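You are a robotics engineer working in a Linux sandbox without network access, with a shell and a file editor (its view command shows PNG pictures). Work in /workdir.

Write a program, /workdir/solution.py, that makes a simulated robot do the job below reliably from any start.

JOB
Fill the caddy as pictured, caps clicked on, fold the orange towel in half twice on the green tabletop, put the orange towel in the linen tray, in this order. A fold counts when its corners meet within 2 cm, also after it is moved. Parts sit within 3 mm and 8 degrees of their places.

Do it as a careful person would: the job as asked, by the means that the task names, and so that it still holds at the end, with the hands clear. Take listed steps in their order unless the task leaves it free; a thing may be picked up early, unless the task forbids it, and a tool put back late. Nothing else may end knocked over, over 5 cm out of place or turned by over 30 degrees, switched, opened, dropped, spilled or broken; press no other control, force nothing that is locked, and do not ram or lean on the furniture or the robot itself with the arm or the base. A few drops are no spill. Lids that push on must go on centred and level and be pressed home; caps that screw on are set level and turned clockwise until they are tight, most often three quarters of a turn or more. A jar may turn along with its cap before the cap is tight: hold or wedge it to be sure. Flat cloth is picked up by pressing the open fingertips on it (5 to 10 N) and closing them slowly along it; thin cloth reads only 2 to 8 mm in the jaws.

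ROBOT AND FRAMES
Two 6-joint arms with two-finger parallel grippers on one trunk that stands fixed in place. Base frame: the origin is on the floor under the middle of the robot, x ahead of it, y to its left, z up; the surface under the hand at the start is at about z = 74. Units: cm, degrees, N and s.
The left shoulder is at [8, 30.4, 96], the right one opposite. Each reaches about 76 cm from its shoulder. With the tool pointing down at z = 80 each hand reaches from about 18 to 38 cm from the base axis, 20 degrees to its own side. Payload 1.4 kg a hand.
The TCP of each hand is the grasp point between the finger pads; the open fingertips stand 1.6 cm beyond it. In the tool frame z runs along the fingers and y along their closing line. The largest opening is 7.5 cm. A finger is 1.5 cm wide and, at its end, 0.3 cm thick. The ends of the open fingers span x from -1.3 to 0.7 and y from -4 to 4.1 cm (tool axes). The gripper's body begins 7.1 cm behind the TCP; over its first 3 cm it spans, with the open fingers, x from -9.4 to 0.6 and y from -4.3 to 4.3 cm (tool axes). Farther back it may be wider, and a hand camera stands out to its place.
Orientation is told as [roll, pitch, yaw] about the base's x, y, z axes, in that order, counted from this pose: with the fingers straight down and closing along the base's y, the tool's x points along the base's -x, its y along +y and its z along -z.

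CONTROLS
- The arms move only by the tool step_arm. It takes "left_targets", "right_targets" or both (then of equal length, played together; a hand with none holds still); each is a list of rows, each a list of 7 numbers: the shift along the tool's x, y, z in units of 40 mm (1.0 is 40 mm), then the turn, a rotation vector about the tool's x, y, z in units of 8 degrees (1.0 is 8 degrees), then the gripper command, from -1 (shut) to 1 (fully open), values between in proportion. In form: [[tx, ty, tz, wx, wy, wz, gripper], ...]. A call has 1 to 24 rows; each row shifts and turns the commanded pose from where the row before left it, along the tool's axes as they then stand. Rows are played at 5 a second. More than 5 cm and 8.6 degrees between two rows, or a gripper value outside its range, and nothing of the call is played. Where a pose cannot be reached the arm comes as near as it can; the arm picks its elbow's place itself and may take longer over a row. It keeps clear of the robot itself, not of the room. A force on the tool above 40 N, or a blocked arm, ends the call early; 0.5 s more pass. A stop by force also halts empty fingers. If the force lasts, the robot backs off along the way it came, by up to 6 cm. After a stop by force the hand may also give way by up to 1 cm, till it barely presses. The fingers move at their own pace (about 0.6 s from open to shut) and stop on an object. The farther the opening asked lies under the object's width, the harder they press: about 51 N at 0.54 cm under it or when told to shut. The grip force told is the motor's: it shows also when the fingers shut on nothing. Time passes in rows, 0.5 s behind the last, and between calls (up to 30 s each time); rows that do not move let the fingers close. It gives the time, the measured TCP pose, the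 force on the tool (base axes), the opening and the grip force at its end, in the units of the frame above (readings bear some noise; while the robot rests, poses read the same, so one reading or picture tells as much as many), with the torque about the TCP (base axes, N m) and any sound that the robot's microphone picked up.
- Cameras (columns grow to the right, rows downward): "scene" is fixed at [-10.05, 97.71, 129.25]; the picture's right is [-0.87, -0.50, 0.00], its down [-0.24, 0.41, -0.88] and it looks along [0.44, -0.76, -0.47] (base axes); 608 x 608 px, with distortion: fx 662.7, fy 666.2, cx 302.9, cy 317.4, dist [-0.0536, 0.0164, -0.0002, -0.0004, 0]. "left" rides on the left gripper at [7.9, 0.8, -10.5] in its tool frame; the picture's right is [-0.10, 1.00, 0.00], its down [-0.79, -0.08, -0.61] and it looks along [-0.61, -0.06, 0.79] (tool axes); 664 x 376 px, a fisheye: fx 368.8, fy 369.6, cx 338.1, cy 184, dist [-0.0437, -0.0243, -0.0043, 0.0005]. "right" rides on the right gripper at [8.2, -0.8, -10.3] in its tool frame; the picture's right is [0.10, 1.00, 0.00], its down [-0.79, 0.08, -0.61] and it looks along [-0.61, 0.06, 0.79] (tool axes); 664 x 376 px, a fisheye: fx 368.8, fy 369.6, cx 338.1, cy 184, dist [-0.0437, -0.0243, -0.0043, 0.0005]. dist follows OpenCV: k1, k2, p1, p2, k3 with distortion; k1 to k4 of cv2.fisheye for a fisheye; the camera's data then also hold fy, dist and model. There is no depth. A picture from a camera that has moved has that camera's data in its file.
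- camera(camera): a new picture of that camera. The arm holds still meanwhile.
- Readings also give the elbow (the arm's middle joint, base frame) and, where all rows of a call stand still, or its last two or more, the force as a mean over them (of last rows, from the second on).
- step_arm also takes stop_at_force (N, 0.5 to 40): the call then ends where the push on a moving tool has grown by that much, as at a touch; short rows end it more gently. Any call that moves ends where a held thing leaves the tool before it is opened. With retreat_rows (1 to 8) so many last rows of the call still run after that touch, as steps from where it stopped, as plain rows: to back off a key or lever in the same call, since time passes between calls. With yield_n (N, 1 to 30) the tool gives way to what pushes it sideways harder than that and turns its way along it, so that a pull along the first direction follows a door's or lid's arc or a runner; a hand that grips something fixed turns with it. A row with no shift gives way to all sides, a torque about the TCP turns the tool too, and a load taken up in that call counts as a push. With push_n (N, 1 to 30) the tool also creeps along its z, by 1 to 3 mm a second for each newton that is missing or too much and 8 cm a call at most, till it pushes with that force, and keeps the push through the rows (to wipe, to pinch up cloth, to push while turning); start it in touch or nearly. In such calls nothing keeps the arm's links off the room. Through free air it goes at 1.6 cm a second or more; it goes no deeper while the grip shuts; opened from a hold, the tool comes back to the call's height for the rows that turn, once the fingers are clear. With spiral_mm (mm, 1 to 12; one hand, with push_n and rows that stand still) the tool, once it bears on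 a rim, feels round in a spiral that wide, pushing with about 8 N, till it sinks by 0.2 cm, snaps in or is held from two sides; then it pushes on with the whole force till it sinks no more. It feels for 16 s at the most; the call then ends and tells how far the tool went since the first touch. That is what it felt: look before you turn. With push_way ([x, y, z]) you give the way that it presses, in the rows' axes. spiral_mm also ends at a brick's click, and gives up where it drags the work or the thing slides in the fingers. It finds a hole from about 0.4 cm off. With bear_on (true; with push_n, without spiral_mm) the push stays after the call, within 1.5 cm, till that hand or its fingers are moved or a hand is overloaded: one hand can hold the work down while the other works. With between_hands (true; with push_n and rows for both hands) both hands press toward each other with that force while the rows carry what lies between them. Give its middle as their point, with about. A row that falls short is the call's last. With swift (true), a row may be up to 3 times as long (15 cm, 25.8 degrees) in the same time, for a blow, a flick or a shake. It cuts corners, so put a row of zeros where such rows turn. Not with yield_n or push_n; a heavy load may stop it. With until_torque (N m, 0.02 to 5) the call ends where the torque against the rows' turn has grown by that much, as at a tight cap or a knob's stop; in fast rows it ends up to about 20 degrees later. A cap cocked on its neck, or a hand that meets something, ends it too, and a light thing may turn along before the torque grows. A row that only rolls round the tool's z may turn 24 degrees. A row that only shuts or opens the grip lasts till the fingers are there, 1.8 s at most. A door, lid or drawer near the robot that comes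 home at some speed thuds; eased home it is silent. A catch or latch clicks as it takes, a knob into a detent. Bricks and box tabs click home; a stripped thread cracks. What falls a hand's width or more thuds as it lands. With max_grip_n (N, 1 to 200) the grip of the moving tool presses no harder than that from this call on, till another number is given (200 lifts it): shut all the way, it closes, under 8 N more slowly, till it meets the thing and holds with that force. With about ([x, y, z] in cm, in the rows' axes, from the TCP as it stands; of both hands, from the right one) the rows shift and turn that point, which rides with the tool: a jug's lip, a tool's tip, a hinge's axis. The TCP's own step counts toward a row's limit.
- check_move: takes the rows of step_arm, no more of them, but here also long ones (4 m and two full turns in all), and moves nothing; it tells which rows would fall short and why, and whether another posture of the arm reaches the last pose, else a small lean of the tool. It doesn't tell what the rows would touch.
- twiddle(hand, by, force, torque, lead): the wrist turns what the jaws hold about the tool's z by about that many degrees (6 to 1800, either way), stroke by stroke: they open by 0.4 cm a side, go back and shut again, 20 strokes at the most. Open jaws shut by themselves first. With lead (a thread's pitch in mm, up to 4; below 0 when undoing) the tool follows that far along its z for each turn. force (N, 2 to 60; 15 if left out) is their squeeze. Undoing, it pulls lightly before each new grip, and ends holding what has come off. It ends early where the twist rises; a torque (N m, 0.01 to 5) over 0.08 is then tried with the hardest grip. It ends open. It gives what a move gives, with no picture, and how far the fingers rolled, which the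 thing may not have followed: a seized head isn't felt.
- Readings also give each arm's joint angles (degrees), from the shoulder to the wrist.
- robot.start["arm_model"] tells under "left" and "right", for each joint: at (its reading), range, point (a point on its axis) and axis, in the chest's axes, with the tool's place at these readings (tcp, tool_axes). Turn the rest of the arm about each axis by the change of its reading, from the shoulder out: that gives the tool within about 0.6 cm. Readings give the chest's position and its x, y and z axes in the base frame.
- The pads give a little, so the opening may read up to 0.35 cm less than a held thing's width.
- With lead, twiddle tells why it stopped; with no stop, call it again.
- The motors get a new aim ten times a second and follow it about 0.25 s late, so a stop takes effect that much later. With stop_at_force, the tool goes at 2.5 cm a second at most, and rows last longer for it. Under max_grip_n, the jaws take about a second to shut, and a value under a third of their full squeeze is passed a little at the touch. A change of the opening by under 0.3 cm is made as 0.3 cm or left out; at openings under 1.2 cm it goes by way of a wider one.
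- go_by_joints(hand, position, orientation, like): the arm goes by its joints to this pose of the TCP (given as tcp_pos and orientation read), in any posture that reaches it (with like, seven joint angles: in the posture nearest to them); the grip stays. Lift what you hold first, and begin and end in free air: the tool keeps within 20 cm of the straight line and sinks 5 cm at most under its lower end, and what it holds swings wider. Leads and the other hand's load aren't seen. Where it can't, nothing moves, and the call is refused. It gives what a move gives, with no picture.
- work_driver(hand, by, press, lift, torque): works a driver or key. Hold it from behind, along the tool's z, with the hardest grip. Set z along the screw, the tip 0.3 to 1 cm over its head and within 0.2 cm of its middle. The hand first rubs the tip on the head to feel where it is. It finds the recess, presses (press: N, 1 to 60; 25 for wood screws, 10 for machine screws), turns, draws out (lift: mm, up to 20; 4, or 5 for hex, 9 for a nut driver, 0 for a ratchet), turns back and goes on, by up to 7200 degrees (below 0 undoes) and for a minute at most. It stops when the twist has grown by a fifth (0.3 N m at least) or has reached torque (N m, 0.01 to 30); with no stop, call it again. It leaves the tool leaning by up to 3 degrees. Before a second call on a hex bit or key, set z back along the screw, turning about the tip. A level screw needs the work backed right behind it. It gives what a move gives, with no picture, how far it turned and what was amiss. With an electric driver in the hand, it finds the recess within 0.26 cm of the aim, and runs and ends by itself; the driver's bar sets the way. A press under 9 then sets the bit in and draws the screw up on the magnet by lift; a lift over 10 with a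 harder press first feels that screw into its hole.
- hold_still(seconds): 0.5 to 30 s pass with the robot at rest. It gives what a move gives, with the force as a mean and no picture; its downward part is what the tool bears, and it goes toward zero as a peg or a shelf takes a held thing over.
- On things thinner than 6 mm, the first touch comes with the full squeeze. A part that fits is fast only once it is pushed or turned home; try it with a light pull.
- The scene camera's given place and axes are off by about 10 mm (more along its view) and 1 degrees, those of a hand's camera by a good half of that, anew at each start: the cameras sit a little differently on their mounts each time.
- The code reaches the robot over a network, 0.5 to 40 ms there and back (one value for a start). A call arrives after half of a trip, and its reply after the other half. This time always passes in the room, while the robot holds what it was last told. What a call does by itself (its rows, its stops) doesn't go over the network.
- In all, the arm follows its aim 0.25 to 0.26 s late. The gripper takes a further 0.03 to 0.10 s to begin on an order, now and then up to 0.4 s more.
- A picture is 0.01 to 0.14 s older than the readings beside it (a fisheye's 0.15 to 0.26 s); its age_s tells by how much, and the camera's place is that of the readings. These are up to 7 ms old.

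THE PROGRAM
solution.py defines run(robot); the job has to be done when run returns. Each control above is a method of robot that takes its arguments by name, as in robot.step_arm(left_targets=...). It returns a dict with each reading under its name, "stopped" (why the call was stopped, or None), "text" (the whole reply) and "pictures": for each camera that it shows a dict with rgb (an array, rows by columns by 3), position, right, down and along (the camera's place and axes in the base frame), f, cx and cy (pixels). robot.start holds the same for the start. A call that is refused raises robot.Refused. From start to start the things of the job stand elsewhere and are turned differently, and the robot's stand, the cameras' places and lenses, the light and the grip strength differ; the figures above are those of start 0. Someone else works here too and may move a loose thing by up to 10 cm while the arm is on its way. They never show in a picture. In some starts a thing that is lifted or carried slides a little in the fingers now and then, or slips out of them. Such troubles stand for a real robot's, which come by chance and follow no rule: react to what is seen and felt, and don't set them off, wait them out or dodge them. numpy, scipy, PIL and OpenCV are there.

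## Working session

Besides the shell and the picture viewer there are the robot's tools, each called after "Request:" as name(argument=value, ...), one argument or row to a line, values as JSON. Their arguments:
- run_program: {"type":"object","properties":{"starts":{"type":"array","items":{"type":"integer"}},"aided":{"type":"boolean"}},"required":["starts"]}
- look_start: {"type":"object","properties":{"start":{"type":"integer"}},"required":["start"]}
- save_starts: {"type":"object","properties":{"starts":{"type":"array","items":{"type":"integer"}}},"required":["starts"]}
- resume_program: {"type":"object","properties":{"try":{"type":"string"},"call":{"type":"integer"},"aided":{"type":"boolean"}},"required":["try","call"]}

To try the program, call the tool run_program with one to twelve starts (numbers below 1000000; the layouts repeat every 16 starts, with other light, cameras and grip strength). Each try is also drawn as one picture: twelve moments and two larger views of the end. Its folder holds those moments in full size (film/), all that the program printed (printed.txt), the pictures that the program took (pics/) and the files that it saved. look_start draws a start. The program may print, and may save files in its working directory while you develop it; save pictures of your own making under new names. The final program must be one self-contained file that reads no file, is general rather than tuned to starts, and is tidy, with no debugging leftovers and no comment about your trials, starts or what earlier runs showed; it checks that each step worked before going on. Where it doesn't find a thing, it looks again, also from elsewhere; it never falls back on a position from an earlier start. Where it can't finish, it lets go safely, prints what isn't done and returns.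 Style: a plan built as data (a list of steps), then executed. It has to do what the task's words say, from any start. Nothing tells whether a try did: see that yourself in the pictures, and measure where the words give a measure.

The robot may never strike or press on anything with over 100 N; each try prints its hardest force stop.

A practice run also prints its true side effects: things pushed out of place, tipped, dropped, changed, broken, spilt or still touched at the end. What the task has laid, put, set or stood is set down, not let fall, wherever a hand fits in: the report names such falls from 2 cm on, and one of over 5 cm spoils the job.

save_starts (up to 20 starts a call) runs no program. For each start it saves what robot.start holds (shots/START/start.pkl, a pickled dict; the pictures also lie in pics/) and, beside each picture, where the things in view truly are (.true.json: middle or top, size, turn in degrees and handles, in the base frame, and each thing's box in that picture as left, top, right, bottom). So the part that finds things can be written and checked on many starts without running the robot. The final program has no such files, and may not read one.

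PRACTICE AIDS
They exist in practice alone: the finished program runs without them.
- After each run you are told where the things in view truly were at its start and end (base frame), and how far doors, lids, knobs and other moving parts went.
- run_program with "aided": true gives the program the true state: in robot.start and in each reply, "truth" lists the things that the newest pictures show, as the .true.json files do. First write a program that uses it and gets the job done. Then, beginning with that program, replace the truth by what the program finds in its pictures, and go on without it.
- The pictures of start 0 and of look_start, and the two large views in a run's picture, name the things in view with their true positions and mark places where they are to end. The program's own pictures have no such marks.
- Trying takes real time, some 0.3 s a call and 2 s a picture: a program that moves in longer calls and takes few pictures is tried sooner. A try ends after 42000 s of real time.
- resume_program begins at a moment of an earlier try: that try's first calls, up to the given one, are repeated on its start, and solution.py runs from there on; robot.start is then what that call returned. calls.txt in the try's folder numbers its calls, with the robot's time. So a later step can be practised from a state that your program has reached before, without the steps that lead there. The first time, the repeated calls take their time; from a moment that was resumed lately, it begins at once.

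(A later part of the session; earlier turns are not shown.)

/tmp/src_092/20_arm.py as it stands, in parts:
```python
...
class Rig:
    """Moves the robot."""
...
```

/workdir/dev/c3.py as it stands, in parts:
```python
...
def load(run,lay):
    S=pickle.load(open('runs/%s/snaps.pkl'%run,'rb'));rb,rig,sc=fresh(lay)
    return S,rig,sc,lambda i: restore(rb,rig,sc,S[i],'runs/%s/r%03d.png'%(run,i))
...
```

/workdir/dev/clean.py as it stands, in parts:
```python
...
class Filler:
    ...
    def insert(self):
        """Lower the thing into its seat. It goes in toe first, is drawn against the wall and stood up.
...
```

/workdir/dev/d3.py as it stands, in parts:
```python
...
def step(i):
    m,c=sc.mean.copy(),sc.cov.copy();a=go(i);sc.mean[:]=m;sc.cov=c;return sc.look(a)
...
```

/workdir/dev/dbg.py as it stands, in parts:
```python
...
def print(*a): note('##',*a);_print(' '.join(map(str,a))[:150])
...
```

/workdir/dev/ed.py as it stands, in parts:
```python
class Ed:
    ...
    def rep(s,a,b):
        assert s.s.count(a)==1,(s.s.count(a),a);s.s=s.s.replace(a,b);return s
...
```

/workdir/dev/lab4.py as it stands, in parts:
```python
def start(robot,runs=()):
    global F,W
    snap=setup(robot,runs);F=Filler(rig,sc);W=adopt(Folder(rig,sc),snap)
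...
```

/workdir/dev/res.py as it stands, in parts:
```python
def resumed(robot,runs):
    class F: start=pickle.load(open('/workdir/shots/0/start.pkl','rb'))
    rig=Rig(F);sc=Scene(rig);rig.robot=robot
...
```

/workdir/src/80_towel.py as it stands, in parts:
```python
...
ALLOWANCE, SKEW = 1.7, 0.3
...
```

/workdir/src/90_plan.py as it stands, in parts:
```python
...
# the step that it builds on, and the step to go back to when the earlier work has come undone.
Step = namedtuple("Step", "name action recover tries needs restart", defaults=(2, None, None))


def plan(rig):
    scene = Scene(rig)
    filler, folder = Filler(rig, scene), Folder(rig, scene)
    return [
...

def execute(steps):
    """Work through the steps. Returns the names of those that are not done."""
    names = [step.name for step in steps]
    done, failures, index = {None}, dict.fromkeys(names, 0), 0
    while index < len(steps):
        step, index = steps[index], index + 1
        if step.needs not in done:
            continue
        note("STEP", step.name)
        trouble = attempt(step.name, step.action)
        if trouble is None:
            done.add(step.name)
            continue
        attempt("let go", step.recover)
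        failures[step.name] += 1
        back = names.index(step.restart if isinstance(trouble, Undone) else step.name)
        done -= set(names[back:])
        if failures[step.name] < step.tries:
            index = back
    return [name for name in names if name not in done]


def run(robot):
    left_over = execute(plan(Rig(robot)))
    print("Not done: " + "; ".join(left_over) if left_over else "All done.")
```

```bash
cd /workdir && cat src/80_towel.py
```

```text
# ---------------------------------------------------------------- folding the towel

LENGTH, BREADTH, MEETING = 49.5, 30.0, 1.95
TRAY_WALL = 10.35

# How far inside the edge a corner and a folded end are pinched, and how far they reach beyond the fingers when let go.
CORNER_DEPTH, CORNER_INSET, CORNER_FLAP = 3.8, 1.5, 3.8
END_DEPTH, END_FLAP = 5.5, 5.35
TIP_DEPTHS, SPINE_DEPTHS = (3.6, 4.5, 6.0), (4.8, 4.2, 5.5)

# The widths between which the jaws hold a whole loop of one layer, and the flap of one that has slipped or is held back.
FULL_LOOP, SHORT_FLAP = (0.35, 0.58), 2.7

# Jaws that stand wider than this on the folded towel hold a pleat, which would pull out and shift the layers.
FOUR_LAYERS = 1.08

# The second fold pushes the inner layer out at the end that is moved. The first fold lays it back by about half of that,
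# and a little askew, since the cloth then springs round.
ALLOWANCE, SKEW = 1.7, 0.3

# The hands' ways, as distances and heights: along a lane, over the folding bench, and from the tray's middle.
TRAILING = [(0.3, 38), (0, 59), (0, 54), (0.35, 45), (0.65, 31), (1, 9)]
DOWN_AND_BACK = [(17, 26.8), (7, 22.8), (-1, 16.5), (-3, 12.5), (1, 10), (6, 7)]
INTO_TRAY = [(-16.5, 7.5), (-8.5, 9), (-1.5, 11), (3.5, 12), (7.5, 9), (10.5, 6), (13.2, 3)]
OUT_OF_TRAY = [(4, -10, 48), (2, 18, 42), (5, 16, 24), (8, 10, 4)]

OVERVIEW = {"left": [(30, 22, 98, 0, -70), (42, 8, 96, -10, 0), (25, 2, 96, 0, -20), (22, 24, 98, 5, 0)],
            "right": [(32, -8, 96, -5, 50), (38, -2, 93, -12, 30), (28, -30, 100, 5, -20), (32, -45, 95, 10, 0),
                      (24, -18, 98, 5, 20), (44, -24, 97, -15, 0), (30, -50, 100, 0, -35), (27, -42, 100, 8, 0)]}

# An end of the folded towel: its frame (a quarter of the towel's breadth from the crease, with x pointing out of the cloth),
# its breadth, and how far inside its corner the edge of an upper layer lies.
End = namedtuple("End", "frame breadth step")

# The long edge of the lower half: its corner on each hand's side, and how far the cloth there bulges over the middle line.
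Edge = namedtuple("Edge", "corners bulges")


class Folder:
    """Spreads the towel with both hands, folds it twice and lays it in the tray."""

    def __init__(self, rig, scene):
        self.rig, self.scene, self.hands = rig, scene, Hands(rig, scene)
        self.arms = self.left, self.right = rig.arms
        self.spreading = self.folding = self.lanes = self.middle = self.tray_was = None
        self.span, self.taken = 0.0, {arm: None for arm in self.arms}
        self.fresh_starts = self.poor_folds = 0

    # ---- looking

    def survey(self):
        """Find the tray, the towel and the room to work in."""
        scene, seen = self.scene, []
        for arm in self.arms:
            for count, place in enumerate(OVERVIEW[arm.name]):
                if (count < 6 or not scene.tray.found) and arm.reaches(station(*place)):
                    self.rig.travel(arm, station(*place), 93.0, WIDEST)
                    view = scene.look(arm)
                    seen.append(Silhouette(view))
                    scene.update(view.copy())
            self.hands.stand_by(arm)
        self.middle = Footprint(seen).middle
        self.find_benches()

    def find_benches(self):
        scene, room = self.scene, self.scene.room(self.scene.things["coin holder"])
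        self.spreading, self.folding = (find_bench(self.rig, room, patch) for patch in (SPREADING, FOLDING))
        self.lanes = {arm.name: find_lane(arm, room) for arm in self.arms}
        note("benches", [(T[:2, 3], round(bearing(T[:3, 0])), round(room(apply(T, covered(p))).min(), 1)) for T, p in ((self.spreading, SPREADING), (self.folding, FOLDING))], self.middle, scene.tray.spot)

    def needed(self):
        """Points of the table that the towel will pass over."""
        heap = self.middle + 9 * np.array([heading(way) for way in range(0, 360, 30)])
        lanes = [np.linspace(*lane, 15) for lane in self.lanes.values()]
        return np.vstack([heap, *lanes, apply(self.spreading, covered(SPREADING)), apply(self.folding, covered(FOLDING))])

    def look(self, arm):
        return Silhouette(self.scene.look(arm))

    def view(self, arm, point, yaw, height=CRUISE):
        self.rig.travel(arm, vantage(self.scene, arm, level(point), height, 0, yaw), min(height, CRUISE), WIDEST)
        return self.look(arm)

    def footprint(self):
        """Look at the towel from several sides."""
        seen = []
        for arm, yaws in ((self.right, (10, 75)), (self.left, (-65,))):
            self.hands.stand_by(self.hands.other(arm))
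            for yaw in yaws:
                seen.append(self.view(arm, self.middle, yaw, 94.0))
                self.middle = Footprint(seen).middle
        return Footprint(seen)

    def find_folded(self, length):
        """The frame of the folded towel, with x towards its open side. It has to be a rectangle of some length."""
        self.hands.stand_by(self.left)
        seen = []
        for yaw in (0, 35, -25):
            seen.append(self.view(self.right, self.middle - 3 * heading(yaw), yaw, 89 + length / 5))
            middle, along, size, filled = Footprint(seen).rectangle()
            note("rectangle", middle, along, size, filled)
            self.middle = middle
            if abs(size[0] - length - 0.5) < 3.5 and abs(size[1] - BREADTH / 2 - 1.5) < 3.5 and filled > 0.8:
                return on_table(*middle[:2], wrap(bearing(along) + 90, 180))
        raise Undone("the towel does not lie folded")

    # ---- holding

    def corner_pinch(self, arm, corner, edge):
        """The pinch that takes a corner over its first or second edge."""
        along = corner.edges[edge]
        into = (1 - 2 * edge) * cross(UP, along)
        point = corner.point + CORNER_DEPTH * into + CORNER_INSET * along
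        return self.hands.plan(arm, point, -into, CORNER_DEPTH + 1.2, [bearing(along)] if edge == (arm is self.right) else None, 0)

    def take_corner(self, arm, corner):
        """Pinch up a corner after a close look, if possible over the edge that runs towards the other hand."""
        best = int(arm is self.right)
        for edge in (best, 1 - best):
            pinch = self.corner_pinch(arm, corner, edge)
            if pinch is not None:
                self.hands.hover(arm, pinch, 2.5)
                corner = self.look(arm).corner_near(corner.point, 2.0, 0.9) or corner
                self.taken[arm] = corner if edge == best else None
                if self.hands.pinch(arm, self.corner_pinch(arm, corner, edge) or pinch):
                    return True
        return False

    def take_tip(self, arm, tip, out):
        """Pinch up as little as will hold of a part of the towel that sticks out some way. Returns whether the hand has it."""
        self.taken[arm] = None
        for depth in TIP_DEPTHS:
            pinch = self.hands.plan(arm, tip - depth * out, out, depth + 1.2, pitch=-5)
            if pinch is None:
                break
            self.hands.hover(arm, pinch, 4.0)
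            border = self.look(arm).border()
            border = border[np.linalg.norm(border - tip, axis=1) < 5]
            if len(border) == 0:
                raise Trouble("the towel has been moved")
            tip = border[border @ out > (border @ out).max() - 0.3].mean(axis=0)
            if self.hands.pinch(arm, self.hands.plan(arm, tip - depth * out, out, depth + 1.2, pitch=-5) or pinch):
                return True
        return False

    def take_end(self, arm, footprint, way):
        """Pinch the towel up where it reaches farthest some way."""
        room = self.scene.room()
        ends = [end for end in footprint.ends_towards(way) if room(end[None])[0] > 1.5]
        if not any(self.take_tip(arm, end, unit(footprint.outward(end) + way)) for end in ends[:8]):
            raise Trouble(f"the {arm.name} hand gets no hold of the towel")

    def held(self, bench, ahead, height, slack=0.0):
        """Both hands' poses with the towel between them, over a bench. They lean back from what stands beyond it."""
        poses = {}
        for arm in self.arms:
            tip = apply(bench, (ahead, arm.side * (self.span - slack) / 2, height))
            yaw = bearing(bench[:3, 0]) - (90 * arm.side if self.taken[arm] else 0)
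            upright = hand_at(tip, within_twist(arm, tip, yaw))
            leaning = (leant(upright, -bench[:3, 1], lean) for lean in range(0, 40, 5))
            poses[arm] = next((T for T in leaning if clearance(self.scene, T, 5.0) > 0.5), upright)
        return poses

    def carry(self, stages, step=2.5, **options):
        self.hands.steer({arm: [stage[arm] for stage in stages] for arm in stages[0]}, step, **options)
        if not all(map(self.hands.holds, stages[0])):
            raise Trouble("the towel has left the fingers")

    def between_hands(self):
        return norm(tip_of(self.left) - tip_of(self.right))

    def stretch(self):
        """Lift the towel and draw the hands apart until it holds them back."""
        self.span = max(self.between_hands(), 24.0)
        self.carry([{arm: shifted(arm.pose(), 10 * UP) for arm in self.arms}, self.held(self.spreading, 2, 34)])
        while self.span - self.between_hands() < 1.2 and self.span < 60:
            self.span += 2.5
            self.carry([self.held(self.spreading, 2, 34)], rest=1)
        note("span", self.span, self.between_hands())
        self.span = self.between_hands() + 0.5

    def recover(self):
        """Leave the hands empty and high. What they hold is lowered onto the table first."""
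        for arm in self.arms:
            if arm.adrift:
                self.rig.rise(arm, arm.pose()[2, 3] + 3)
        holding = [arm for arm in self.arms if self.hands.holds(arm)]
        try:
            if len(holding) == 1:
                self.hands.stand_by(self.hands.other(holding[0]))
            if any(tip_of(arm)[2] > TABLE_Z + 5 for arm in holding):
                self.span, height = min(self.between_hands(), 30.0), tip_of(holding[0])[2] - TABLE_Z
                stages = self.held(self.spreading, -2, max(height, 15)), self.held(self.spreading, 12, 4)
                self.hands.steer({arm: [stage[arm] for stage in stages] for arm in holding})
        finally:
            self.rig.set_jaws(self.arms, 5.0, rest=3)
            for arm in self.arms:
                self.rig.rise(arm, CRUISE)

    # ---- spreading

    def trail(self, arm):
        """Let the towel hang from one hand, so that it untwists, and draw it out on the table, lowest corner first."""
        (start, end), stages = self.lanes[arm.name], []
        self.hands.stand_by(self.hands.other(arm))
        for share, height in TRAILING:
            tip = start + share * (end - start) + height * UP
            stages.append({arm: hand_at(tip, within_twist(arm, tip, -45 * arm.side))})
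        lifted = {arm: shifted(arm.pose(), 14 * UP + 0.4 * (self.middle - level(tip_of(arm))))}
        self.carry([lifted, *stages[:2]], 3.0, rest=12)
        shot("one hand")
        self.carry(stages[2:], 2.0, rest=1)
        self.middle = (start + end) / 2
        tell("trailed")

    def lay_out(self, hang):
        """Draw the hanging towel down onto the table, so that its free corners trail and lie flat."""
        bench, narrower = self.spreading, max(1.5, self.span - 40)
        self.carry([self.held(bench, -12, hang + 4, 1.5)], rest=6)
        shot("hang")
        self.carry([self.held(bench, -12, hang + 2, 1.5), self.held(bench, 6, hang - 4, 1.5),
                    self.held(bench, 15, hang - 12, 1 + narrower / 3), self.held(bench, 15, 4, narrower)], 2.0, rest=1)
        shot("laid")

    def release(self, arm):
        self.rig.set_jaws([arm], 5.0, rest=3)
        self.hands.steer({arm: [shifted(arm.pose(), 11 * UP)]}, opening=WIDEST)

    def trailing_corner(self, arm):
        """A plain corner that points back on a hand's side of the bench, or None."""
        bench = self.spreading
        for ahead, aside in ((-5, 20), (5, 15)):
            expected = apply(bench, (ahead, arm.side * aside, 0))
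            self.rig.travel(arm, vantage(self.scene, arm, expected, CRUISE, 0, -30 * arm.side), 88.0, WIDEST)
            corner = self.look(arm).corner_near(expected, 13.0, 1.1, lambda c: inward(c) @ bench[:3, 0] > -0.1)
            if corner:
                return corner
        return None

    def take_tail(self, arm, start, end):
        """Take the tail of the towel, which lies drawn out from one point towards another."""
        seen = [self.view(arm, start + share * (end - start), -yaw * arm.side) for share, yaw in ((0.35, 50), (0.2, 20))]
        self.take_end(arm, Footprint(seen), unit(start - end))

    def change_over(self, arm, clear=9.0, beyond=0.0):
        """Let go, and take the corner that trails on the hand's side, if it lies clear and far enough from the other hand."""
        self.release(arm)
        corner = self.trailing_corner(arm)
        if corner is None or corner.clear < clear or norm(corner.point - tip_of(self.hands.other(arm))) < beyond:
            return False
        return self.take_corner(arm, corner)

    def has_long_edge(self):
        """Whether the hands hold one layer each, taken at the two ends of a long edge that lay flat."""
        left, right = self.taken[self.left], self.taken[self.right]
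        if left is None or right is None or max(arm.width for arm in self.arms) > FULL_LOOP[1]:
            return False
        edge = right.point - left.point
        plain = max(left.flaw, right.flaw) < 0.62 and min(left.clear, right.clear) > 8
        straight = min(left.edges[0] @ unit(edge), -right.edges[1] @ unit(edge)) > 0.9
        return plain and straight and abs(norm(edge) - LENGTH) < 2.5 and abs(self.span + 1.7 - LENGTH) < 2.5

    def take_first(self):
        """Take the lying towel by its left end. If that has to be done again and again, take it at other places too."""
        footprint, turn = self.footprint(), (0, 0, -70, 0, 60)[self.fresh_starts % 5]
        left_end, right_end = sorted(footprint.ends(), key=lambda end: -end[1])
        self.fresh_starts += 1
        self.hands.stand_by(self.right)
        self.rig.travel(self.left, vantage(self.scene, self.left, left_end, 86.0, 0, -50), 88.0, WIDEST)
        corner = self.look(self.left).corner_near(left_end, 5.0, 1.2)
        if turn or corner is None or not self.take_corner(self.left, corner):
            self.take_end(self.left, footprint, turn_z(turn) @ unit(unit(left_end - right_end) + vec(0, 0.3, 0)))

    def spread(self):
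        """Get the two corners of a long edge into the hands.

        The lowest point of a hanging towel is a corner, so taking it in turns leads to a diagonal. When that is
        laid out, the other corners trail on two flaps, and changing over to the upper one gives a long edge.
        From then on both hands change over, which turns the towel over each time, until they have a good hold
        of an edge that lay flat.
        """
        older, poor_holds = self.right, itertools.count(1)
< truncated lines 283-312 >
...or (arm.width > FULL_LOOP[0] and edge.bulges[arm] < 0.3) else SHORT_FLAP
            aside = (self.span - slack) / 2 * along + SKEW * out
            point = middle - (flap + short) * out + ALLOWANCE * along + arm.side * aside + height * UP
            pinches[arm] = Pinch(point, out, 6.0, within_twist(arm, point, bearing(-arm.side * along)), 0, 0)
        return pinches

    def carry_to(self, pinches, step):
        self.carry([{arm: Hands.pinching(pinch, 0.0) for arm, pinch in pinches.items()}], step, rest=2)

    def overhangs(self, arm, shown, corners):
        """How far the cloth on a hand's side reaches beyond the lower half: over the middle line, and over the edge."""
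        along = unit(corners[self.hands.other(arm)] - corners[arm])
        inside, out = np.array([along, arm.side * cross(UP, along)]) @ (shown.border() - corners[arm]).T
        sides = -out[(np.abs(inside - 4.8) < 1.2) & (out < -8)] - BREADTH / 2, out[(np.abs(inside - 3) < 1.2) & (out > -5)]
        note("overhangs", arm.name, [(len(side), round(float(np.median(side)), 2)) for side in sides if len(side)])
        return [np.median(side) if len(side) else 0.0 for side in sides]

    def find_edge(self, expected, within):
        """The long edge that lies on the table with its corners near two points, or None."""
        seen = {arm: self.look(arm) for arm in self.arms}
        corners = {arm: seen[arm].corner_near(expected[arm], within, 0.95) for arm in self.arms}
        if None in corners.values() or abs(norm(corners[self.left].point - corners[self.right].point) - LENGTH) > 2.5:
            return None
        corners = {arm: corner.point for arm, corner in corners.items()}
        return Edge(corners, {arm: self.overhangs(arm, seen[arm], corners)[0] for arm in self.arms})

    def lay_lower_half(self):
        """Lay the lower half of the hanging towel on the table, towards the robot. Returns its long edge."""
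        bench = self.folding
        self.middle = apply(bench, (BREADTH / 4, 0, 0))
        for sink in (0.0, 0.8, -0.8):
            self.carry([self.held(bench, 17, BREADTH)], hinged=True, rest=6)
            shot("hang")
            self.carry([self.held(bench, ahead, height - sink) for ahead, height in DOWN_AND_BACK], 1.5, hinged=True, rest=2)
            shot("back")
            edge = self.find_edge({arm: apply(bench, (BREADTH / 2, arm.side * LENGTH / 2, 0)) for arm in self.arms}, 6.0)
            if edge:
                return edge
            self.carry([self.held(bench, 6, 20)], hinged=True)
        raise Undone("the towel's corners do not lie flat")

    def judge(self, *excesses):
        """Reject a fold that exceeds one of its limits. After two poor folds the limits slowly widen."""
        if max(excesses) > 0.1 * max(0, self.poor_folds - 1):
            self.poor_folds += 1
            raise Undone("the towel's edges do not meet")

    def fold_lengthwise(self):
        """Bring the held edge onto the other long edge."""
        if not all(map(self.hands.holds, self.arms)):
            raise Undone("the towel is not in the hands")
        edge = self.lay_lower_half()
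        self.carry_to(self.over(edge, 2.0, 3.5), 1.0)
        edge = self.find_edge(edge.corners, 2.0) or edge
        pinches = self.over(edge, 0.0, 1.9, 0.8 * (self.span - self.between_hands()))
        self.carry_to(pinches, 0.7)
        tell("there")
        self.hands.let_go(pinches)
        shot("folded")
        self.hands.steer({arm: [shifted(arm.pose(), 3 * UP + 3 * pinch.out)] for arm, pinch in pinches.items()}, rest=2)
        sides = [self.overhangs(arm, self.look(arm), edge.corners) for arm in self.arms]
        self.judge(*(max(bulge - 1.6, beyond - 1.6) for bulge, beyond in sides))

    # ---- the second fold

    def yaw_at(self, end):
        """The way to the open side of the folded towel, from the frame of an end."""
        return bearing(end[:3, 1] * (end[:3, 1] @ self.folding[:3, 0]))

    def astride(self, end, out, height, yaw=None):
        """The hand over the middle line of the folded towel, closing along it."""
        return hand_at(apply(end, (out, 0, height)), self.yaw_at(end) if yaw is None else yaw)

    def find_end(self, guess, within, layers=2, breadth=None):
        """An end of the folded towel near a guess at its frame, or None. With the breadth given, the crease need not show."""
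        shown, side = Silhouette(self.scene.look(self.right), layers * CLOTH), np.sign(guess[:3, 1] @ self.folding[:3, 0])
        (x, y, _), (seam_x, seam_y, _) = ((apply(inverse(guess), points) * (1, side, 1) + (0, BREADTH / 4, 0)).T
                                          for points in (shown.border(), shown.seams()))
        across, near = x[(np.abs(x) < within) & (np.abs(y - 9) < 4.5)], np.abs(x + 4) < 2.5
        open_side = y[near & (np.abs(y - BREADTH / 2 - 0.5) < within + 1)]
        crease = y[near & (np.abs(y) < within)] if breadth is None else open_side - breadth
        note("end", guess[:2, 3], [(len(v), np.percentile(v, (10, 50, 90))) for v in (across, open_side, crease) if len(v)])
        if min(len(across), len(open_side), len(crease)) < 8:
            return None
        across, open_side, crease = map(np.median, (across, open_side, crease))
        depths = np.minimum(across - seam_x, open_side - seam_y)[(seam_y > open_side - 3.3) & (seam_x > -15)]
        note("breadth", round(open_side - crease, 2), "step", round(depths.max(initial=0), 1))
        return End(guess @ pose((across, side * crease, 0)), open_side - crease, depths.max(initial=0))

    def inspect_end(self, guess, layers):
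        """Find an end of the folded towel, and see that its edges meet."""
        for back in (6.5, 10):
            above = shifted(self.astride(guess, -2.5, 9), -back * heading(self.yaw_at(guess)))
            self.rig.travel(self.right, leant_out(self.right, above, hinged=True), 86.0, WIDEST)
            end = self.find_end(guess, 3.5, layers)
            if end:
                self.judge(abs(end.breadth - BREADTH / 2 - 0.2) - 0.7 * layers, end.step - 2.5)
                return end
        raise Trouble("the towel has been moved")

    def take_middle_of(self, guess, layers, depth):
        """Look at an end of the folded towel and pinch it up. Returns where it was."""
        arm, end = self.right, self.inspect_end(guess, layers).frame
        pinches = (self.hands.plan(arm, apply(end, (-depth, 0, 0)), end[:3, 0], opening, [self.yaw_at(end)], 0, layers)
                   for opening in (WIDEST, 7.0, 6.5, 6.1))
        pinch = next(filter(None, pinches), None)
        if pinch is None:
            raise Undone("the hand has no room beside the towel")
        self.hands.steer({arm: [shifted(Hands.pinching(pinch, pinch.opening), 3.5 * UP)]}, opening=pinch.opening, rest=1)
        if not self.hands.pinch(arm, pinch):
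            raise Trouble("the fingers missed the towel")
        return end

    def fold_across(self):
        """Lay the right end of the strip on its left end, crease on crease."""
        arm, strip = self.right, self.find_folded(LENGTH)
        goal, breadth, _ = self.inspect_end(strip @ pose((0, LENGTH / 2, 0), turn_z(90)), 2)
        end = self.take_middle_of(strip @ pose((0, -LENGTH / 2, 0), turn_z(-90)), 2, END_DEPTH)
        self.carry([{arm: self.astride(end, *stage)} for stage in ((-10, 9), (-20, 16), (-31, 16.5))], 1.2, rest=2)
        for within, stages in ((4.0, [(-11, 12)]), (1.5, [(-7, 7), (-END_FLAP, 3.2)])):
            moved = self.find_end(goal, within, 2, breadth)
            goal = moved.frame @ pose((0, -0.2, 0)) if moved else goal
            self.carry([{arm: self.astride(goal, *stage)} for stage in stages], 1.1, rest=2)
            tell("on the way")
        self.hands.let_go({arm: Pinch(apply(goal, (-END_FLAP, 0, 3.0)), goal[:3, 0], 6.5, self.yaw_at(goal), 0, 0)})
        self.middle = apply(goal, (-LENGTH / 4, 0, 0))
        tell("across")
        pats = [self.astride(goal @ pose((0, aside, 0)), -2.2, height) for aside in (0, -5.5) for height in (6, 0.8, 0.8, 6)]
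        self.rig.set_jaws([arm], 0.0, rest=2)
        self.hands.steer({arm: pats}, 1.0)
        shot("patted")

    def inspect_corners(self, arm, corner, yaw):
        """Look at the four corners from straight above, and see that they meet. The yaw is the way to the open side."""
        guess, gaps = pose(corner, turn_z(yaw)), []
        turns = [tool_axes(0, 21 - 2.5 * back, way) for back in (0, 4) for way in (-90, -120, -60, 90, -105, 60, -75, 120)]
        ray = vec(-math.sin(math.radians(21)), 0, math.cos(math.radians(21)))
        places = (pose(apply(guess, (-0.5, -0.5, 0)) - R @ (21.5 * ray + arm.mount[:3, 3]), R) for R in turns)
        self.hands.stand_by(self.hands.other(arm))
        for place in itertools.islice((T for T in places if arm.reaches(T) and clearance(self.scene, T, WIDEST) > 1.5), 2):
            self.rig.travel(arm, place, 88.0, WIDEST)
            gaps.append(corner_gap(self.scene.look(arm), guess))
            note("stack", arm.name, 0, guess[:2, 3], round(yaw, 1), tool_angles(place[:3, :3]), gaps)
        if not gaps:
            raise Trouble("the hand finds no place to look at the corners from")
        self.judge(min(gaps) - MEETING)

    def check_on_table(self):
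        stack = self.find_folded(LENGTH / 2)
        end = self.inspect_end(stack @ pose((0, LENGTH / 4, 0), turn_z(90)), 3.4)
        self.inspect_corners(self.left, apply(end.frame, (0, BREADTH / 4 - end.breadth, 1.6)), self.yaw_at(end.frame))

    # ---- into the tray

    def find_tray(self):
        arm, tray = self.right, self.scene.tray
        for turn in (0, 40, -40):
            middle = tray.pose()[:3, 3] if tray.found else vec(46, -45, TABLE_Z)
            self.rig.travel(arm, vantage(self.scene, arm, middle, 94.0, -10, facing(arm, middle) + turn), 93.0, WIDEST)
            if self.scene.find(self.scene.look(arm), tray, 14.0):
                return on_table(*tray.spot[:2], wrap(tray.spot[2] + 45, 180) - 45)
        raise Trouble("the tray is not to be found")

    def wall_grips(self, places):
        """The hand's poses on a long wall of the tray, for as many of the tray's places in a row as one grip will reach."""
        ways = ((hand_at(apply(T, (0, side * TRAY_WALL, 2.0)), bearing(T[:3, 0]), 0, pitch) for T in places)
                for side in (1, -1) for pitch in range(0, -41, -5))
        return max((list(itertools.takewhile(lambda T: self.right.reaches(T, shifted(T, 4 * UP)), way)) for way in ways), key=len)

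    def slide_tray(self, goal):
        """Take the tray by a long wall and slide it to a place. Returns where it then is."""
        arm = self.right
        for _ in range(5):
            tray = self.find_tray()
            note("tray", tray[:2, 3], bearing(tray[:3, 0]), goal[:2, 3], bearing(goal[:3, 0]), TRUTH.get("linen tray", {}).get("centre"))
            gap = difference(goal, tray)
            if norm(gap[:3]) < 1.5 and abs(gap[5]) < 0.07:
                return tray
            places = [blend(tray, goal, share) for share in np.linspace(0, 1, 1 + steps_between(tray, goal, 1.2))]
            way = self.wall_grips(places)
            if len(way) < 2:
                break
            self.rig.travel(arm, way[0], 86.0, 3.5)
            self.rig.set_jaws([arm], 0.0, rest=4, max_grip_n=20)
            note("tray wall", arm.width, len(way), len(places))
            self.rig.play({arm: arm.along([shifted(T, 0.2 * UP) for T in way])}, rest=2)
            reached = places[len(way) - 1]
            self.scene.forget(self.scene.tray, (*reached[:2, 3], bearing(reached[:3, 0])), 0.5, 3.0)
            self.rig.set_jaws([arm], 2.0, rest=3)
            self.rig.rise(arm, 86.0)
        raise Trouble("the tray does not move")

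    def make_room(self):
        """Slide the tray away to the right if it is near the towel's way."""
        tray = self.find_tray()
        self.tray_was = tray if self.tray_was is None else self.tray_was
        if TRAY[0].gap(apply(inverse(tray), self.needed())).min() < 5:
            room, wall = self.scene.room(self.scene.tray), apply(self.tray_was, lattice((-12, 12), (-TRAY_WALL,) * 2, (0, 0), 3))
            shift = next((far for far in (9, 7, 5) if np.median(room(wall - (0, far, 0))) > 0), 3)
            self.slide_tray(shifted(self.tray_was, (0, -shift, 0)))
            self.view(self.right, apply(self.tray_was, (0, TRAY_WALL, 0)), 0, 96.0)
            self.find_benches()

    def put_back(self):
        if self.tray_was is not None:
            self.slide_tray(self.tray_was)

    def put_in_tray(self):
        """Turn the tray's end to the towel and draw the towel in over the rim, so that it never hangs and its layers stay put."""
        arm = self.right
        spine = self.find_folded(LENGTH / 2) @ pose((0, -LENGTH / 4, 0), turn_z(-90))
        tray = self.slide_tray(spine @ pose((22, 0, 0)))
        for depth in SPINE_DEPTHS:
            if self.hands.holds(arm):
                self.hands.let_go({arm: Pinch(tip_of(arm), spine[:3, 0], 6.0, self.yaw_at(spine), 0, 2)})
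                tell("regrip")
            spine = self.take_middle_of(spine, 3.4, depth)
            if arm.width < FOUR_LAYERS:
                break
        tell("spine")
        self.carry([{arm: self.astride(tray, out - depth, height)} for out, height in INTO_TRAY], 1.0, rest=1)
        self.hands.let_go({arm: Pinch(apply(tray, (INTO_TRAY[-1][0] - depth, 0, 2.4)), tray[:3, 0], 5.5, self.yaw_at(tray), 0, 2)})
        shot("in tray")
        self.middle = tray[:3, 3]
        self.scene.tray.colours |= 1 << ORANGE

    def take_out(self, tray):
        """Lift the towel out of the tray by its top layer, and put it back on the table."""
        arm = self.right
        pinch = Pinch(apply(tray, (-8, 0, 2.6)), tray[:3, 0], WIDEST, self.yaw_at(tray), 0, 0)
        self.rig.travel(arm, shifted(Hands.pinching(pinch, WIDEST), 3 * UP), 86.0, WIDEST)
        if not self.hands.pinch(arm, pinch):
            raise Trouble("the fingers missed the towel")
        tips = [apply(tray, (-8, 0, 30)), *apply(self.folding, OUT_OF_TRAY)]
        self.middle = level(tips[-2])
        self.hands.steer({arm: [hand_at(tip, facing(arm, tip)) for tip in tips]}, 2.0, rest=2)
        self.release(arm)
        shot("taken out")

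    def check_in_tray(self):
        """See that the towel lies inside the tray and is still folded. If not, take it out to fold it anew."""
        tray = self.find_tray()
        lying = apply(inverse(tray), Footprint([self.view(self.right, tray[:3, 3], 0, 96.0)]).points)
        note("lying", lying.min(axis=0), lying.max(axis=0))
        try:
            if (np.abs(lying[:, :2]) < (17.5, 12.5)).all(axis=1).mean() < 0.95:
                raise Undone("the towel hangs over the tray's rim")
            self.inspect_corners(self.right, apply(tray, (-13, 6.9, 2)), self.yaw_at(tray))
        except Undone:
            self.take_out(tray)
            raise
```

```bash
cd /workdir && sed -n 120,420p src/20_arm.py
```

```text
    def pose(self, errors=None):
        """Where the tool truly is."""
        return self.pose_at(self.here, errors)

    @property
    def here(self):
        return self.q - self.SLACK * self.way

    def camera(self, errors=None):
        errors = self.errors if errors is None else errors
        return self.pose(errors) @ nudged(np.eye(4), np.r_[errors[:3], np.radians(errors[3:6])]) @ self.mount

    def joints_for(self, T, near=None, margin=0.0):
        """The readings at which the tool is truly at T, or None."""
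        if near is None:
            turn = bearing(T[:3, 3] - self.kin.points[0])
            lean = math.atan2(T[:3, 2] @ heading(turn), -T[2, 2])
            yaw = bearing(-rot(lean * cross(UP, heading(turn))) @ T[:3, 0])
            near = vec(-self.side * turn, 20, 85, 70 - math.degrees(lean), 90, self.side * wrap(yaw - turn))
        true = self.kin.solve(T, near, -5)
        if true is None:
            return None
        q = true - self.bend(true - self.bend(true, self.errors), self.errors)
        inside = (q >= self.kin.limits[:, 0] + margin).all() and (q <= self.kin.limits[:, 1] - margin).all()
        return q if inside and q[2] >= Kinematics.STRAIGHTEST + 4 * margin else None

    def reaches(self, *poses, margin=2.5):
        for T in poses:
            q = self.joints_for(T, margin=margin)
            if q is None or from_trunk(apply(self.kin.forward(q), HAND_BODY)) < 0.5:
                return False
        return True

    def along(self, poses, start=None):
        """Joint angles for a run of poses."""
        path = [self.here if start is None else start]
        for T in poses:
            path.append(self.joints_for(T, path[-1], -1.0))
            if path[-1] is None:
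                raise Trouble(f"the {self.name} hand cannot reach {T[:3, 3].round(1)}")
        return path[1:]

    def line(self, T, step=3.0, start=None):
        """A straight path to T, from here or from the end of another path."""
        first = self.pose() if start is None else self.pose_at(start)
        count = steps_between(first, T, step)
        return self.along([blend(first, T, (i + 1) / count) for i in range(count)], start)

    def swing(self, T, start=None):
        """A path to T on which all joints turn evenly."""
        start = self.here if start is None else start
        end = self.joints_for(T)
        if end is None:
            raise Trouble(f"the {self.name} hand cannot reach {T[:3, 3].round(1)}")
        count = max(steps_between(self.pose_at(start), T, 3.6), math.ceil(np.abs(end - start).max() / 9))
        return [start + (end - start) * (i + 1) / count for i in range(count)]

    def creep(self, T, point, step):
        """A short path that brings a point of the tool to its place at T.

        A joint that turns back jumps, so none does for a small gain: the tool leans a little instead.
        """
        start, goal = self.here, self.along([T])[0]
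        need = goal - start
        held = (need * self.way < 0) & (np.abs(need) < self.WORTH_TURNING)
        low, high = np.where(held & (self.way > 0), -1e-4, -60.0), np.where(held & (self.way < 0), 1e-4, 60.0)
        _, _, axes = self.kin.chain(goal)
        J = np.vstack([self.kin.levers(goal, point) * [[1], [1], [0.6]], 3.0 * axes.T])
        change = lsq_linear(J, J @ need, (low, high)).x
        change[(change * self.way < 0) & (np.abs(change) < 0.12)] = 0
        count = steps_between(self.pose(), T, step)
        return [start + change * (i + 1) / count for i in range(count)]

    def aims(self, path, push):
        """Where to aim the joints along a path: ahead by their friction, and by their spring for a push."""
        aims, before, aim = [], self.here, self.aim
        for q, pushing in zip(path, np.linspace(self.push, push, len(path) + 1)[1:]):
            moving = np.abs(q - before) > 0.025
            way = np.where(moving, np.sign(q - before), self.way).astype(int)
            self.lead = np.where(way == self.way, self.lead, self.lag[way + 1, range(6)])
            spring = np.degrees(pushing @ self.kin.levers(q, PAD) / 100 / self.STIFFNESS)
            wanted = q + self.SLACK * way + self.lead + spring
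            aim = wanted if pushing.any() or self.push.any() else np.where(moving, wanted, aim)
            aims.append(np.clip(aim, self.kin.limits[:, 0] + 0.3, self.kin.limits[:, 1] - 0.3))
            self.way, self.push, self.goal, before = way, pushing, q, np.where(moving, q, before)
        return aims

    def astray(self):
        """Whether the tool stands far from where it was sent."""
        gap = difference(self.kin.forward(self.goal), self.kin.forward(self.q))
        return norm(gap[:3]) > 4.0 or math.degrees(norm(gap[3:])) > 14

    def rows_needed(self, old, new):
        for parts in itertools.count(1):
            poses = [self.kin.forward(q) for q in np.linspace(old, new, parts + 1)]
            gaps = [difference(b, a) for a, b in zip(poses, poses[1:])]
            if all(norm(gap[:3]) < 4.6 and math.degrees(norm(gap[3:])) < 8.0 for gap in gaps):
                return parts

    def row(self, aim, opening):
        step = difference(inverse(self.kin.forward(self.aim)) @ self.kin.forward(aim), np.eye(4))
        self.aim, self.opening = aim, opening
        return np.r_[step[:3] / 4, np.degrees(step[3:]) / 8, np.clip(2 * opening / WIDEST - 1, -1, 1)].tolist()

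    def learn_lag(self, moved):
        """Note how far each joint has stayed behind its aim."""
        seen, usual = self.aim - self.q, self.lag[self.way + 1, range(6)]
        self.lead = np.clip(seen, usual - 0.9, usual + 0.9)
        for joint in np.flatnonzero((np.abs(moved) > 1.5) & (self.way != 0)):
            self.lag[self.way[joint] + 1, joint] += 0.12 * (self.lead[joint] - usual[joint])


class Rig:
    """Moves the robot."""

    def __init__(self, robot):
        self.robot, self.heard = robot, ""
        self.arms = self.left, self.right = [Arm(name, robot.start) for name in HANDS]

    def take(self, reply):
        self.heard += str(reply.get("heard") or "")
        for arm in self.arms:
            before = arm.q
            arm.read(reply)
            arm.travelled += norm(arm.q - before)

    def settle(self, arm):
        """In free air, give an arm whose aim is unknown a known one again, about where it stands."""
        for shift in ((0, 0, 0), (0, 0, 2), (-3, 0, 0), (2, 0, -1)):
            T = shifted(arm.kin.forward(arm.q), shift)
            aim = arm.kin.solve(T, arm.q, 0.3)
            if aim is None or not arm.adrift:
                continue
            try:
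                reply = self.robot.go_by_joints(hand=arm.name, position=T[:3, 3].tolist(),
                                                orientation=tool_angles(T[:3, :3]).tolist(),
                                                like=np.insert(aim, 2, 0.0).tolist())
            except self.robot.Refused:
                note("refused", __import__("sys").exc_info()[1])
                continue
            self.take(reply)
            arm.adrift = bool(reply["stopped"])
            arm.restart(arm.q if arm.adrift else aim)

    def send(self, rows, **options):
        """Play each arm's rows. After an early stop the arms are aimed at where they stand."""
        count = len(next(iter(rows.values())))
        for first in range(0, count, 24):
            reply = self.robot.step_arm(**{f"{arm.name}_targets": rows[arm][first:first + 24] for arm in rows}, **options)
            self.take(reply)
            astray = "out of reach" in reply["text"] or (first + 24 >= count and any(arm.astray() for arm in rows))
            if astray:  #D
                note("ASTRAY", [line for line in reply["text"].splitlines() if "reach" in line], [arm.aim - arm.q for arm in rows])
            if reply["stopped"] or astray:
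                for arm in rows:
                    arm.restart(arm.q)
                    arm.adrift = True
                raise Stopped(reply["stopped"] or "the arm did not follow")

    def play(self, paths, opening=None, push=(0, 0, 0), rest=0, **options):
        """Run the arms along their paths, while the jaws go to an opening and the push grows to a force."""
        count = max(len(path) for path in paths.values())
        began = {arm: arm.q for arm in paths}
        plans = {}
        for arm, path in paths.items():
            aims = arm.aims(list(path) + [path[-1]] * (count - len(path)), vec(*push))
            openings = np.linspace(arm.opening, arm.opening if opening is None else opening, count + 1)[1:]
            plans[arm] = list(zip(aims, openings))
        rows = {arm: [] for arm in paths}
        for i in range(count + rest):
            steps = {arm: (arm.aim, *plan[min(i, count - 1)]) for arm, plan in plans.items()}
            parts = max(arm.rows_needed(old, aim) for arm, (old, aim, _) in steps.items())
            for arm, (old, aim, width) in steps.items():
                rows[arm] += [arm.row(old + (aim - old) * (k + 1) / parts, width) for k in range(parts)]
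        self.send(rows, **options)
        for arm in paths:
            if not arm.push.any():
                arm.learn_lag(arm.q - began[arm])

    def move(self, arm, T, step=3.0, **options):
        self.play({arm: arm.line(T, step)}, **options)

    def set_jaws(self, arms, opening, rows=1, rest=1, **options):
        """Open or shut the jaws with the aims left as they are."""
        widths = {arm: [*np.linspace(arm.opening, opening, rows + 1)[1:], *[opening] * rest] for arm in arms}
        try:
            self.send({arm: [arm.row(arm.aim, width) for width in widths[arm]] for arm in arms}, **options)
        except Stopped:
            if opening == 0 or any(abs(arm.width - opening) > 0.6 for arm in arms):
                raise

    def creep(self, arm, T, point=PAD, step=0.4, **options):
        self.play({arm: arm.creep(T, point, step)}, **options)

    def trim(self, arm, T, point=PAD, within=0.1, tries=2):
        """Work off what friction has left of the way to T."""
        for _ in range(tries):
            if norm((apply(T, point) - apply(arm.pose(), point)) * (1, 1, 0.4)) > within:
                self.creep(arm, T, point)

    def rise(self, arm, level):
        """Lift the hand to a level, straight up at first."""
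        now = arm.pose()
        if now[2, 3] < level - 0.5:
            path = arm.line(self.raised(arm, now, min(level, now[2, 3] + 5)), 2.0)
            self.play({arm: path + arm.line(self.raised(arm, now, level), 3.0, path[-1])})
        self.settle(arm)

    def travel(self, arm, T, level=90.0, opening=None, rest=2):
        """Go to T with the TCP no lower than the level on the way across."""
        if arm.adrift:
            self.rise(arm, level)
        now, path = arm.pose(), []
        if now[2, 3] < level - 0.5:
            path = arm.line(self.raised(arm, now, level))
        over = self.raised(arm, T, level)
        path += arm.swing(over, path[-1] if path else None)
        if over[2, 3] > T[2, 3]:
            path += arm.line(T, 2.5, path[-1])
        self.play({arm: path}, opening, rest=rest)

    @staticmethod
    def raised(arm, T, level):
        """A pose that the arm reaches straight above T, drawn in and leant if need be."""
        high = shifted(T, max(0.0, level - T[2, 3]) * UP)
        outward = unit((T[:3, 3] - arm.kin.points[0]) * (1, 1, 0))
        for lean in range(0, 40, 4):
            leant = nudged(high, np.r_[0, 0, 0, math.radians(lean) * cross(outward, UP)])
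            if arm.reaches(leant, margin=2.0):
                return leant
        return high
```

```bash
cd /workdir && for r in runs/094_*; do echo $r; tail -n 2 $r/calls.txt | cut -c1-150; cat $r/printed.txt | head -20; done; python3 dev/f3.py runs/094_* 2>&1 | tail -20; cat dev/f3.py
```

```text
runs/094_start101
511 871.2 s step_arm
512 871.9 s go_by_joints
All done.
runs/094_start105
706 1205.8 s step_arm
707 1206.6 s go_by_joints
All done.
runs/094_start111
1167 2110.9 s step_arm
1168 2111.6 s go_by_joints
fold the towel again: the towel's edges do not meet
fold the towel once: the towel's edges do not meet
All done.
runs/094_start99
510 878.7 s step_arm
511 879.4 s go_by_joints
brush: the arm did not follow
All done.
"""corner offsets (along/lateral/up from the bottom corner) per stage; order: 2nd, 3rd, top"""
import glob,re,sys,numpy as np
from scipy.spatial.distance import pdist
exec(open('dev/f1.py').read().split('for f in')[0])
ORD={'start50':(0,3,2,1),'start64':(3,0,1,2),'start70':(3,0,1,2),'start65':(0,3,2,1),'start67':(3,0,1,2)}
for f in sorted(sum((glob.glob('runs/%s*/log.txt'%a) for a in sys.argv[1:]),[])):
    L=open(f).read().splitlines();order=ORD.get(f.split('/')[1][4:]);al=np.array([0,1.,0]);print(f)
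    for l in L:
        m=re.search(r'rectangle \[.*?\] \[(.*?)\]',l)
        if m: al=np.array(m.group(1).split(),float);al*=np.sign(al[1])
        m=re.search(r'\] tray \[.*?\] (-?[\d.]+)',l)
        if m: ta=np.radians(float(m.group(1)))
        p=parse(l)
        if not p: continue
        C,HL,HR=p
        if re.search(r'\] there ',l):
            (t0,b0),(t1,b1)=[sorted(np.argsort(np.linalg.norm(C-H[:3],axis=1))[:2],key=lambda k:-C[k,2]) for H in (HL,HR)];order=(b0,t0,t1,b1)
        if pdist(C[:,:2]).max()<6 and order:
            a=-np.array([np.cos(ta),np.sin(ta),0]) if 'tray' in l else al;o=np.cross(a,[0,0,1]);D=C[list(order[1:])]-C[order[0]]
            g=lambda v:' '.join('%4.1f'%x for x in v)
            print('  %-14s along %s  lat %s  up %s  xy %.1f 3d %.1f'%(re.search(r'\] (?:s\d+ )?([a-z ]*)',l).group(1),g(D@a),g(D@o),g(D[:,2]),pdist(C[:,:2]).max(),pdist(C).max()))
```

```bash
cd /workdir && python3 - <<'E'
import sys,pickle
sys.path.insert(0,'dev')
from ed import Ed
s=pickle.load(open('shots/0/start.pkl','rb'));print(list(s.keys()))
with Ed('src/80_towel.py') as e:
    e.rep("49.5, 30.0, 1.95","49.5, 30.0, 1.8")
    e.rep("ALLOWANCE, SKEW = 1.7, 0.3","ALLOWANCE, SKEW = 1.9, 0.3")
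with Ed('src/20_arm.py') as e:
    e.rep('self.robot, self.heard = robot, ""','self.robot, self.heard, self.time = robot, "", 0.0')
    e.rep('''        self.heard += str(reply.get("heard") or "")
''','''        self.heard += str(reply.get("heard") or "")
        self.time = reply.get("t", self.time)
''')
with Ed('src/90_plan.py') as e:
    e.rep('''defaults=(2, None, None))

''','''defaults=(2, None, None))

# After so many seconds no step is tried more than twice.
PATIENCE = 6000

''')
    e.rep("def execute(steps):","def execute(steps, rig):")
    e.rep("if failures[step.name] < step.tries:","if failures[step.name] < (step.tries if rig.time < PATIENCE else 2):")
    e.rep("""    left_over = execute(plan(Rig(robot)))
""","""    rig = Rig(robot)
    left_over = execute(plan(rig), rig)
""")
E
cat dev/fb.sh; grep -n "execute" dev/*.py dev/*.sh | head
```

```text
['stopped', 'text', 't', 'left_tcp_pos', 'left_orientation', 'left_force', 'left_ft_torque', 'left_width', 'left_gripper_force', 'left_joint angles', 'left_elbow', 'right_tcp_pos', 'right_orientation', 'right_force', 'right_ft_torque', 'right_width', 'right_gripper_force', 'right_joint angles', 'right_elbow', 'chest position', 'chest axes', 'pictures', 'arm_model']
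#!/bin/bash
# fb.sh "args of go_on" : the whole program with logging
cd /workdir; echo "def run(robot): go_on(robot,$1)" > dev/_run.py; dev/build.sh dev/dbg.py dev/res.py dev/tdbg.py dev/full.py dev/_run.py
dev/clean.py:2680:def execute(steps):
dev/clean.py:2702:    left_over = execute(plan(Rig(robot)))
dev/full.py:13:    try: print('left:',execute(steps))
```

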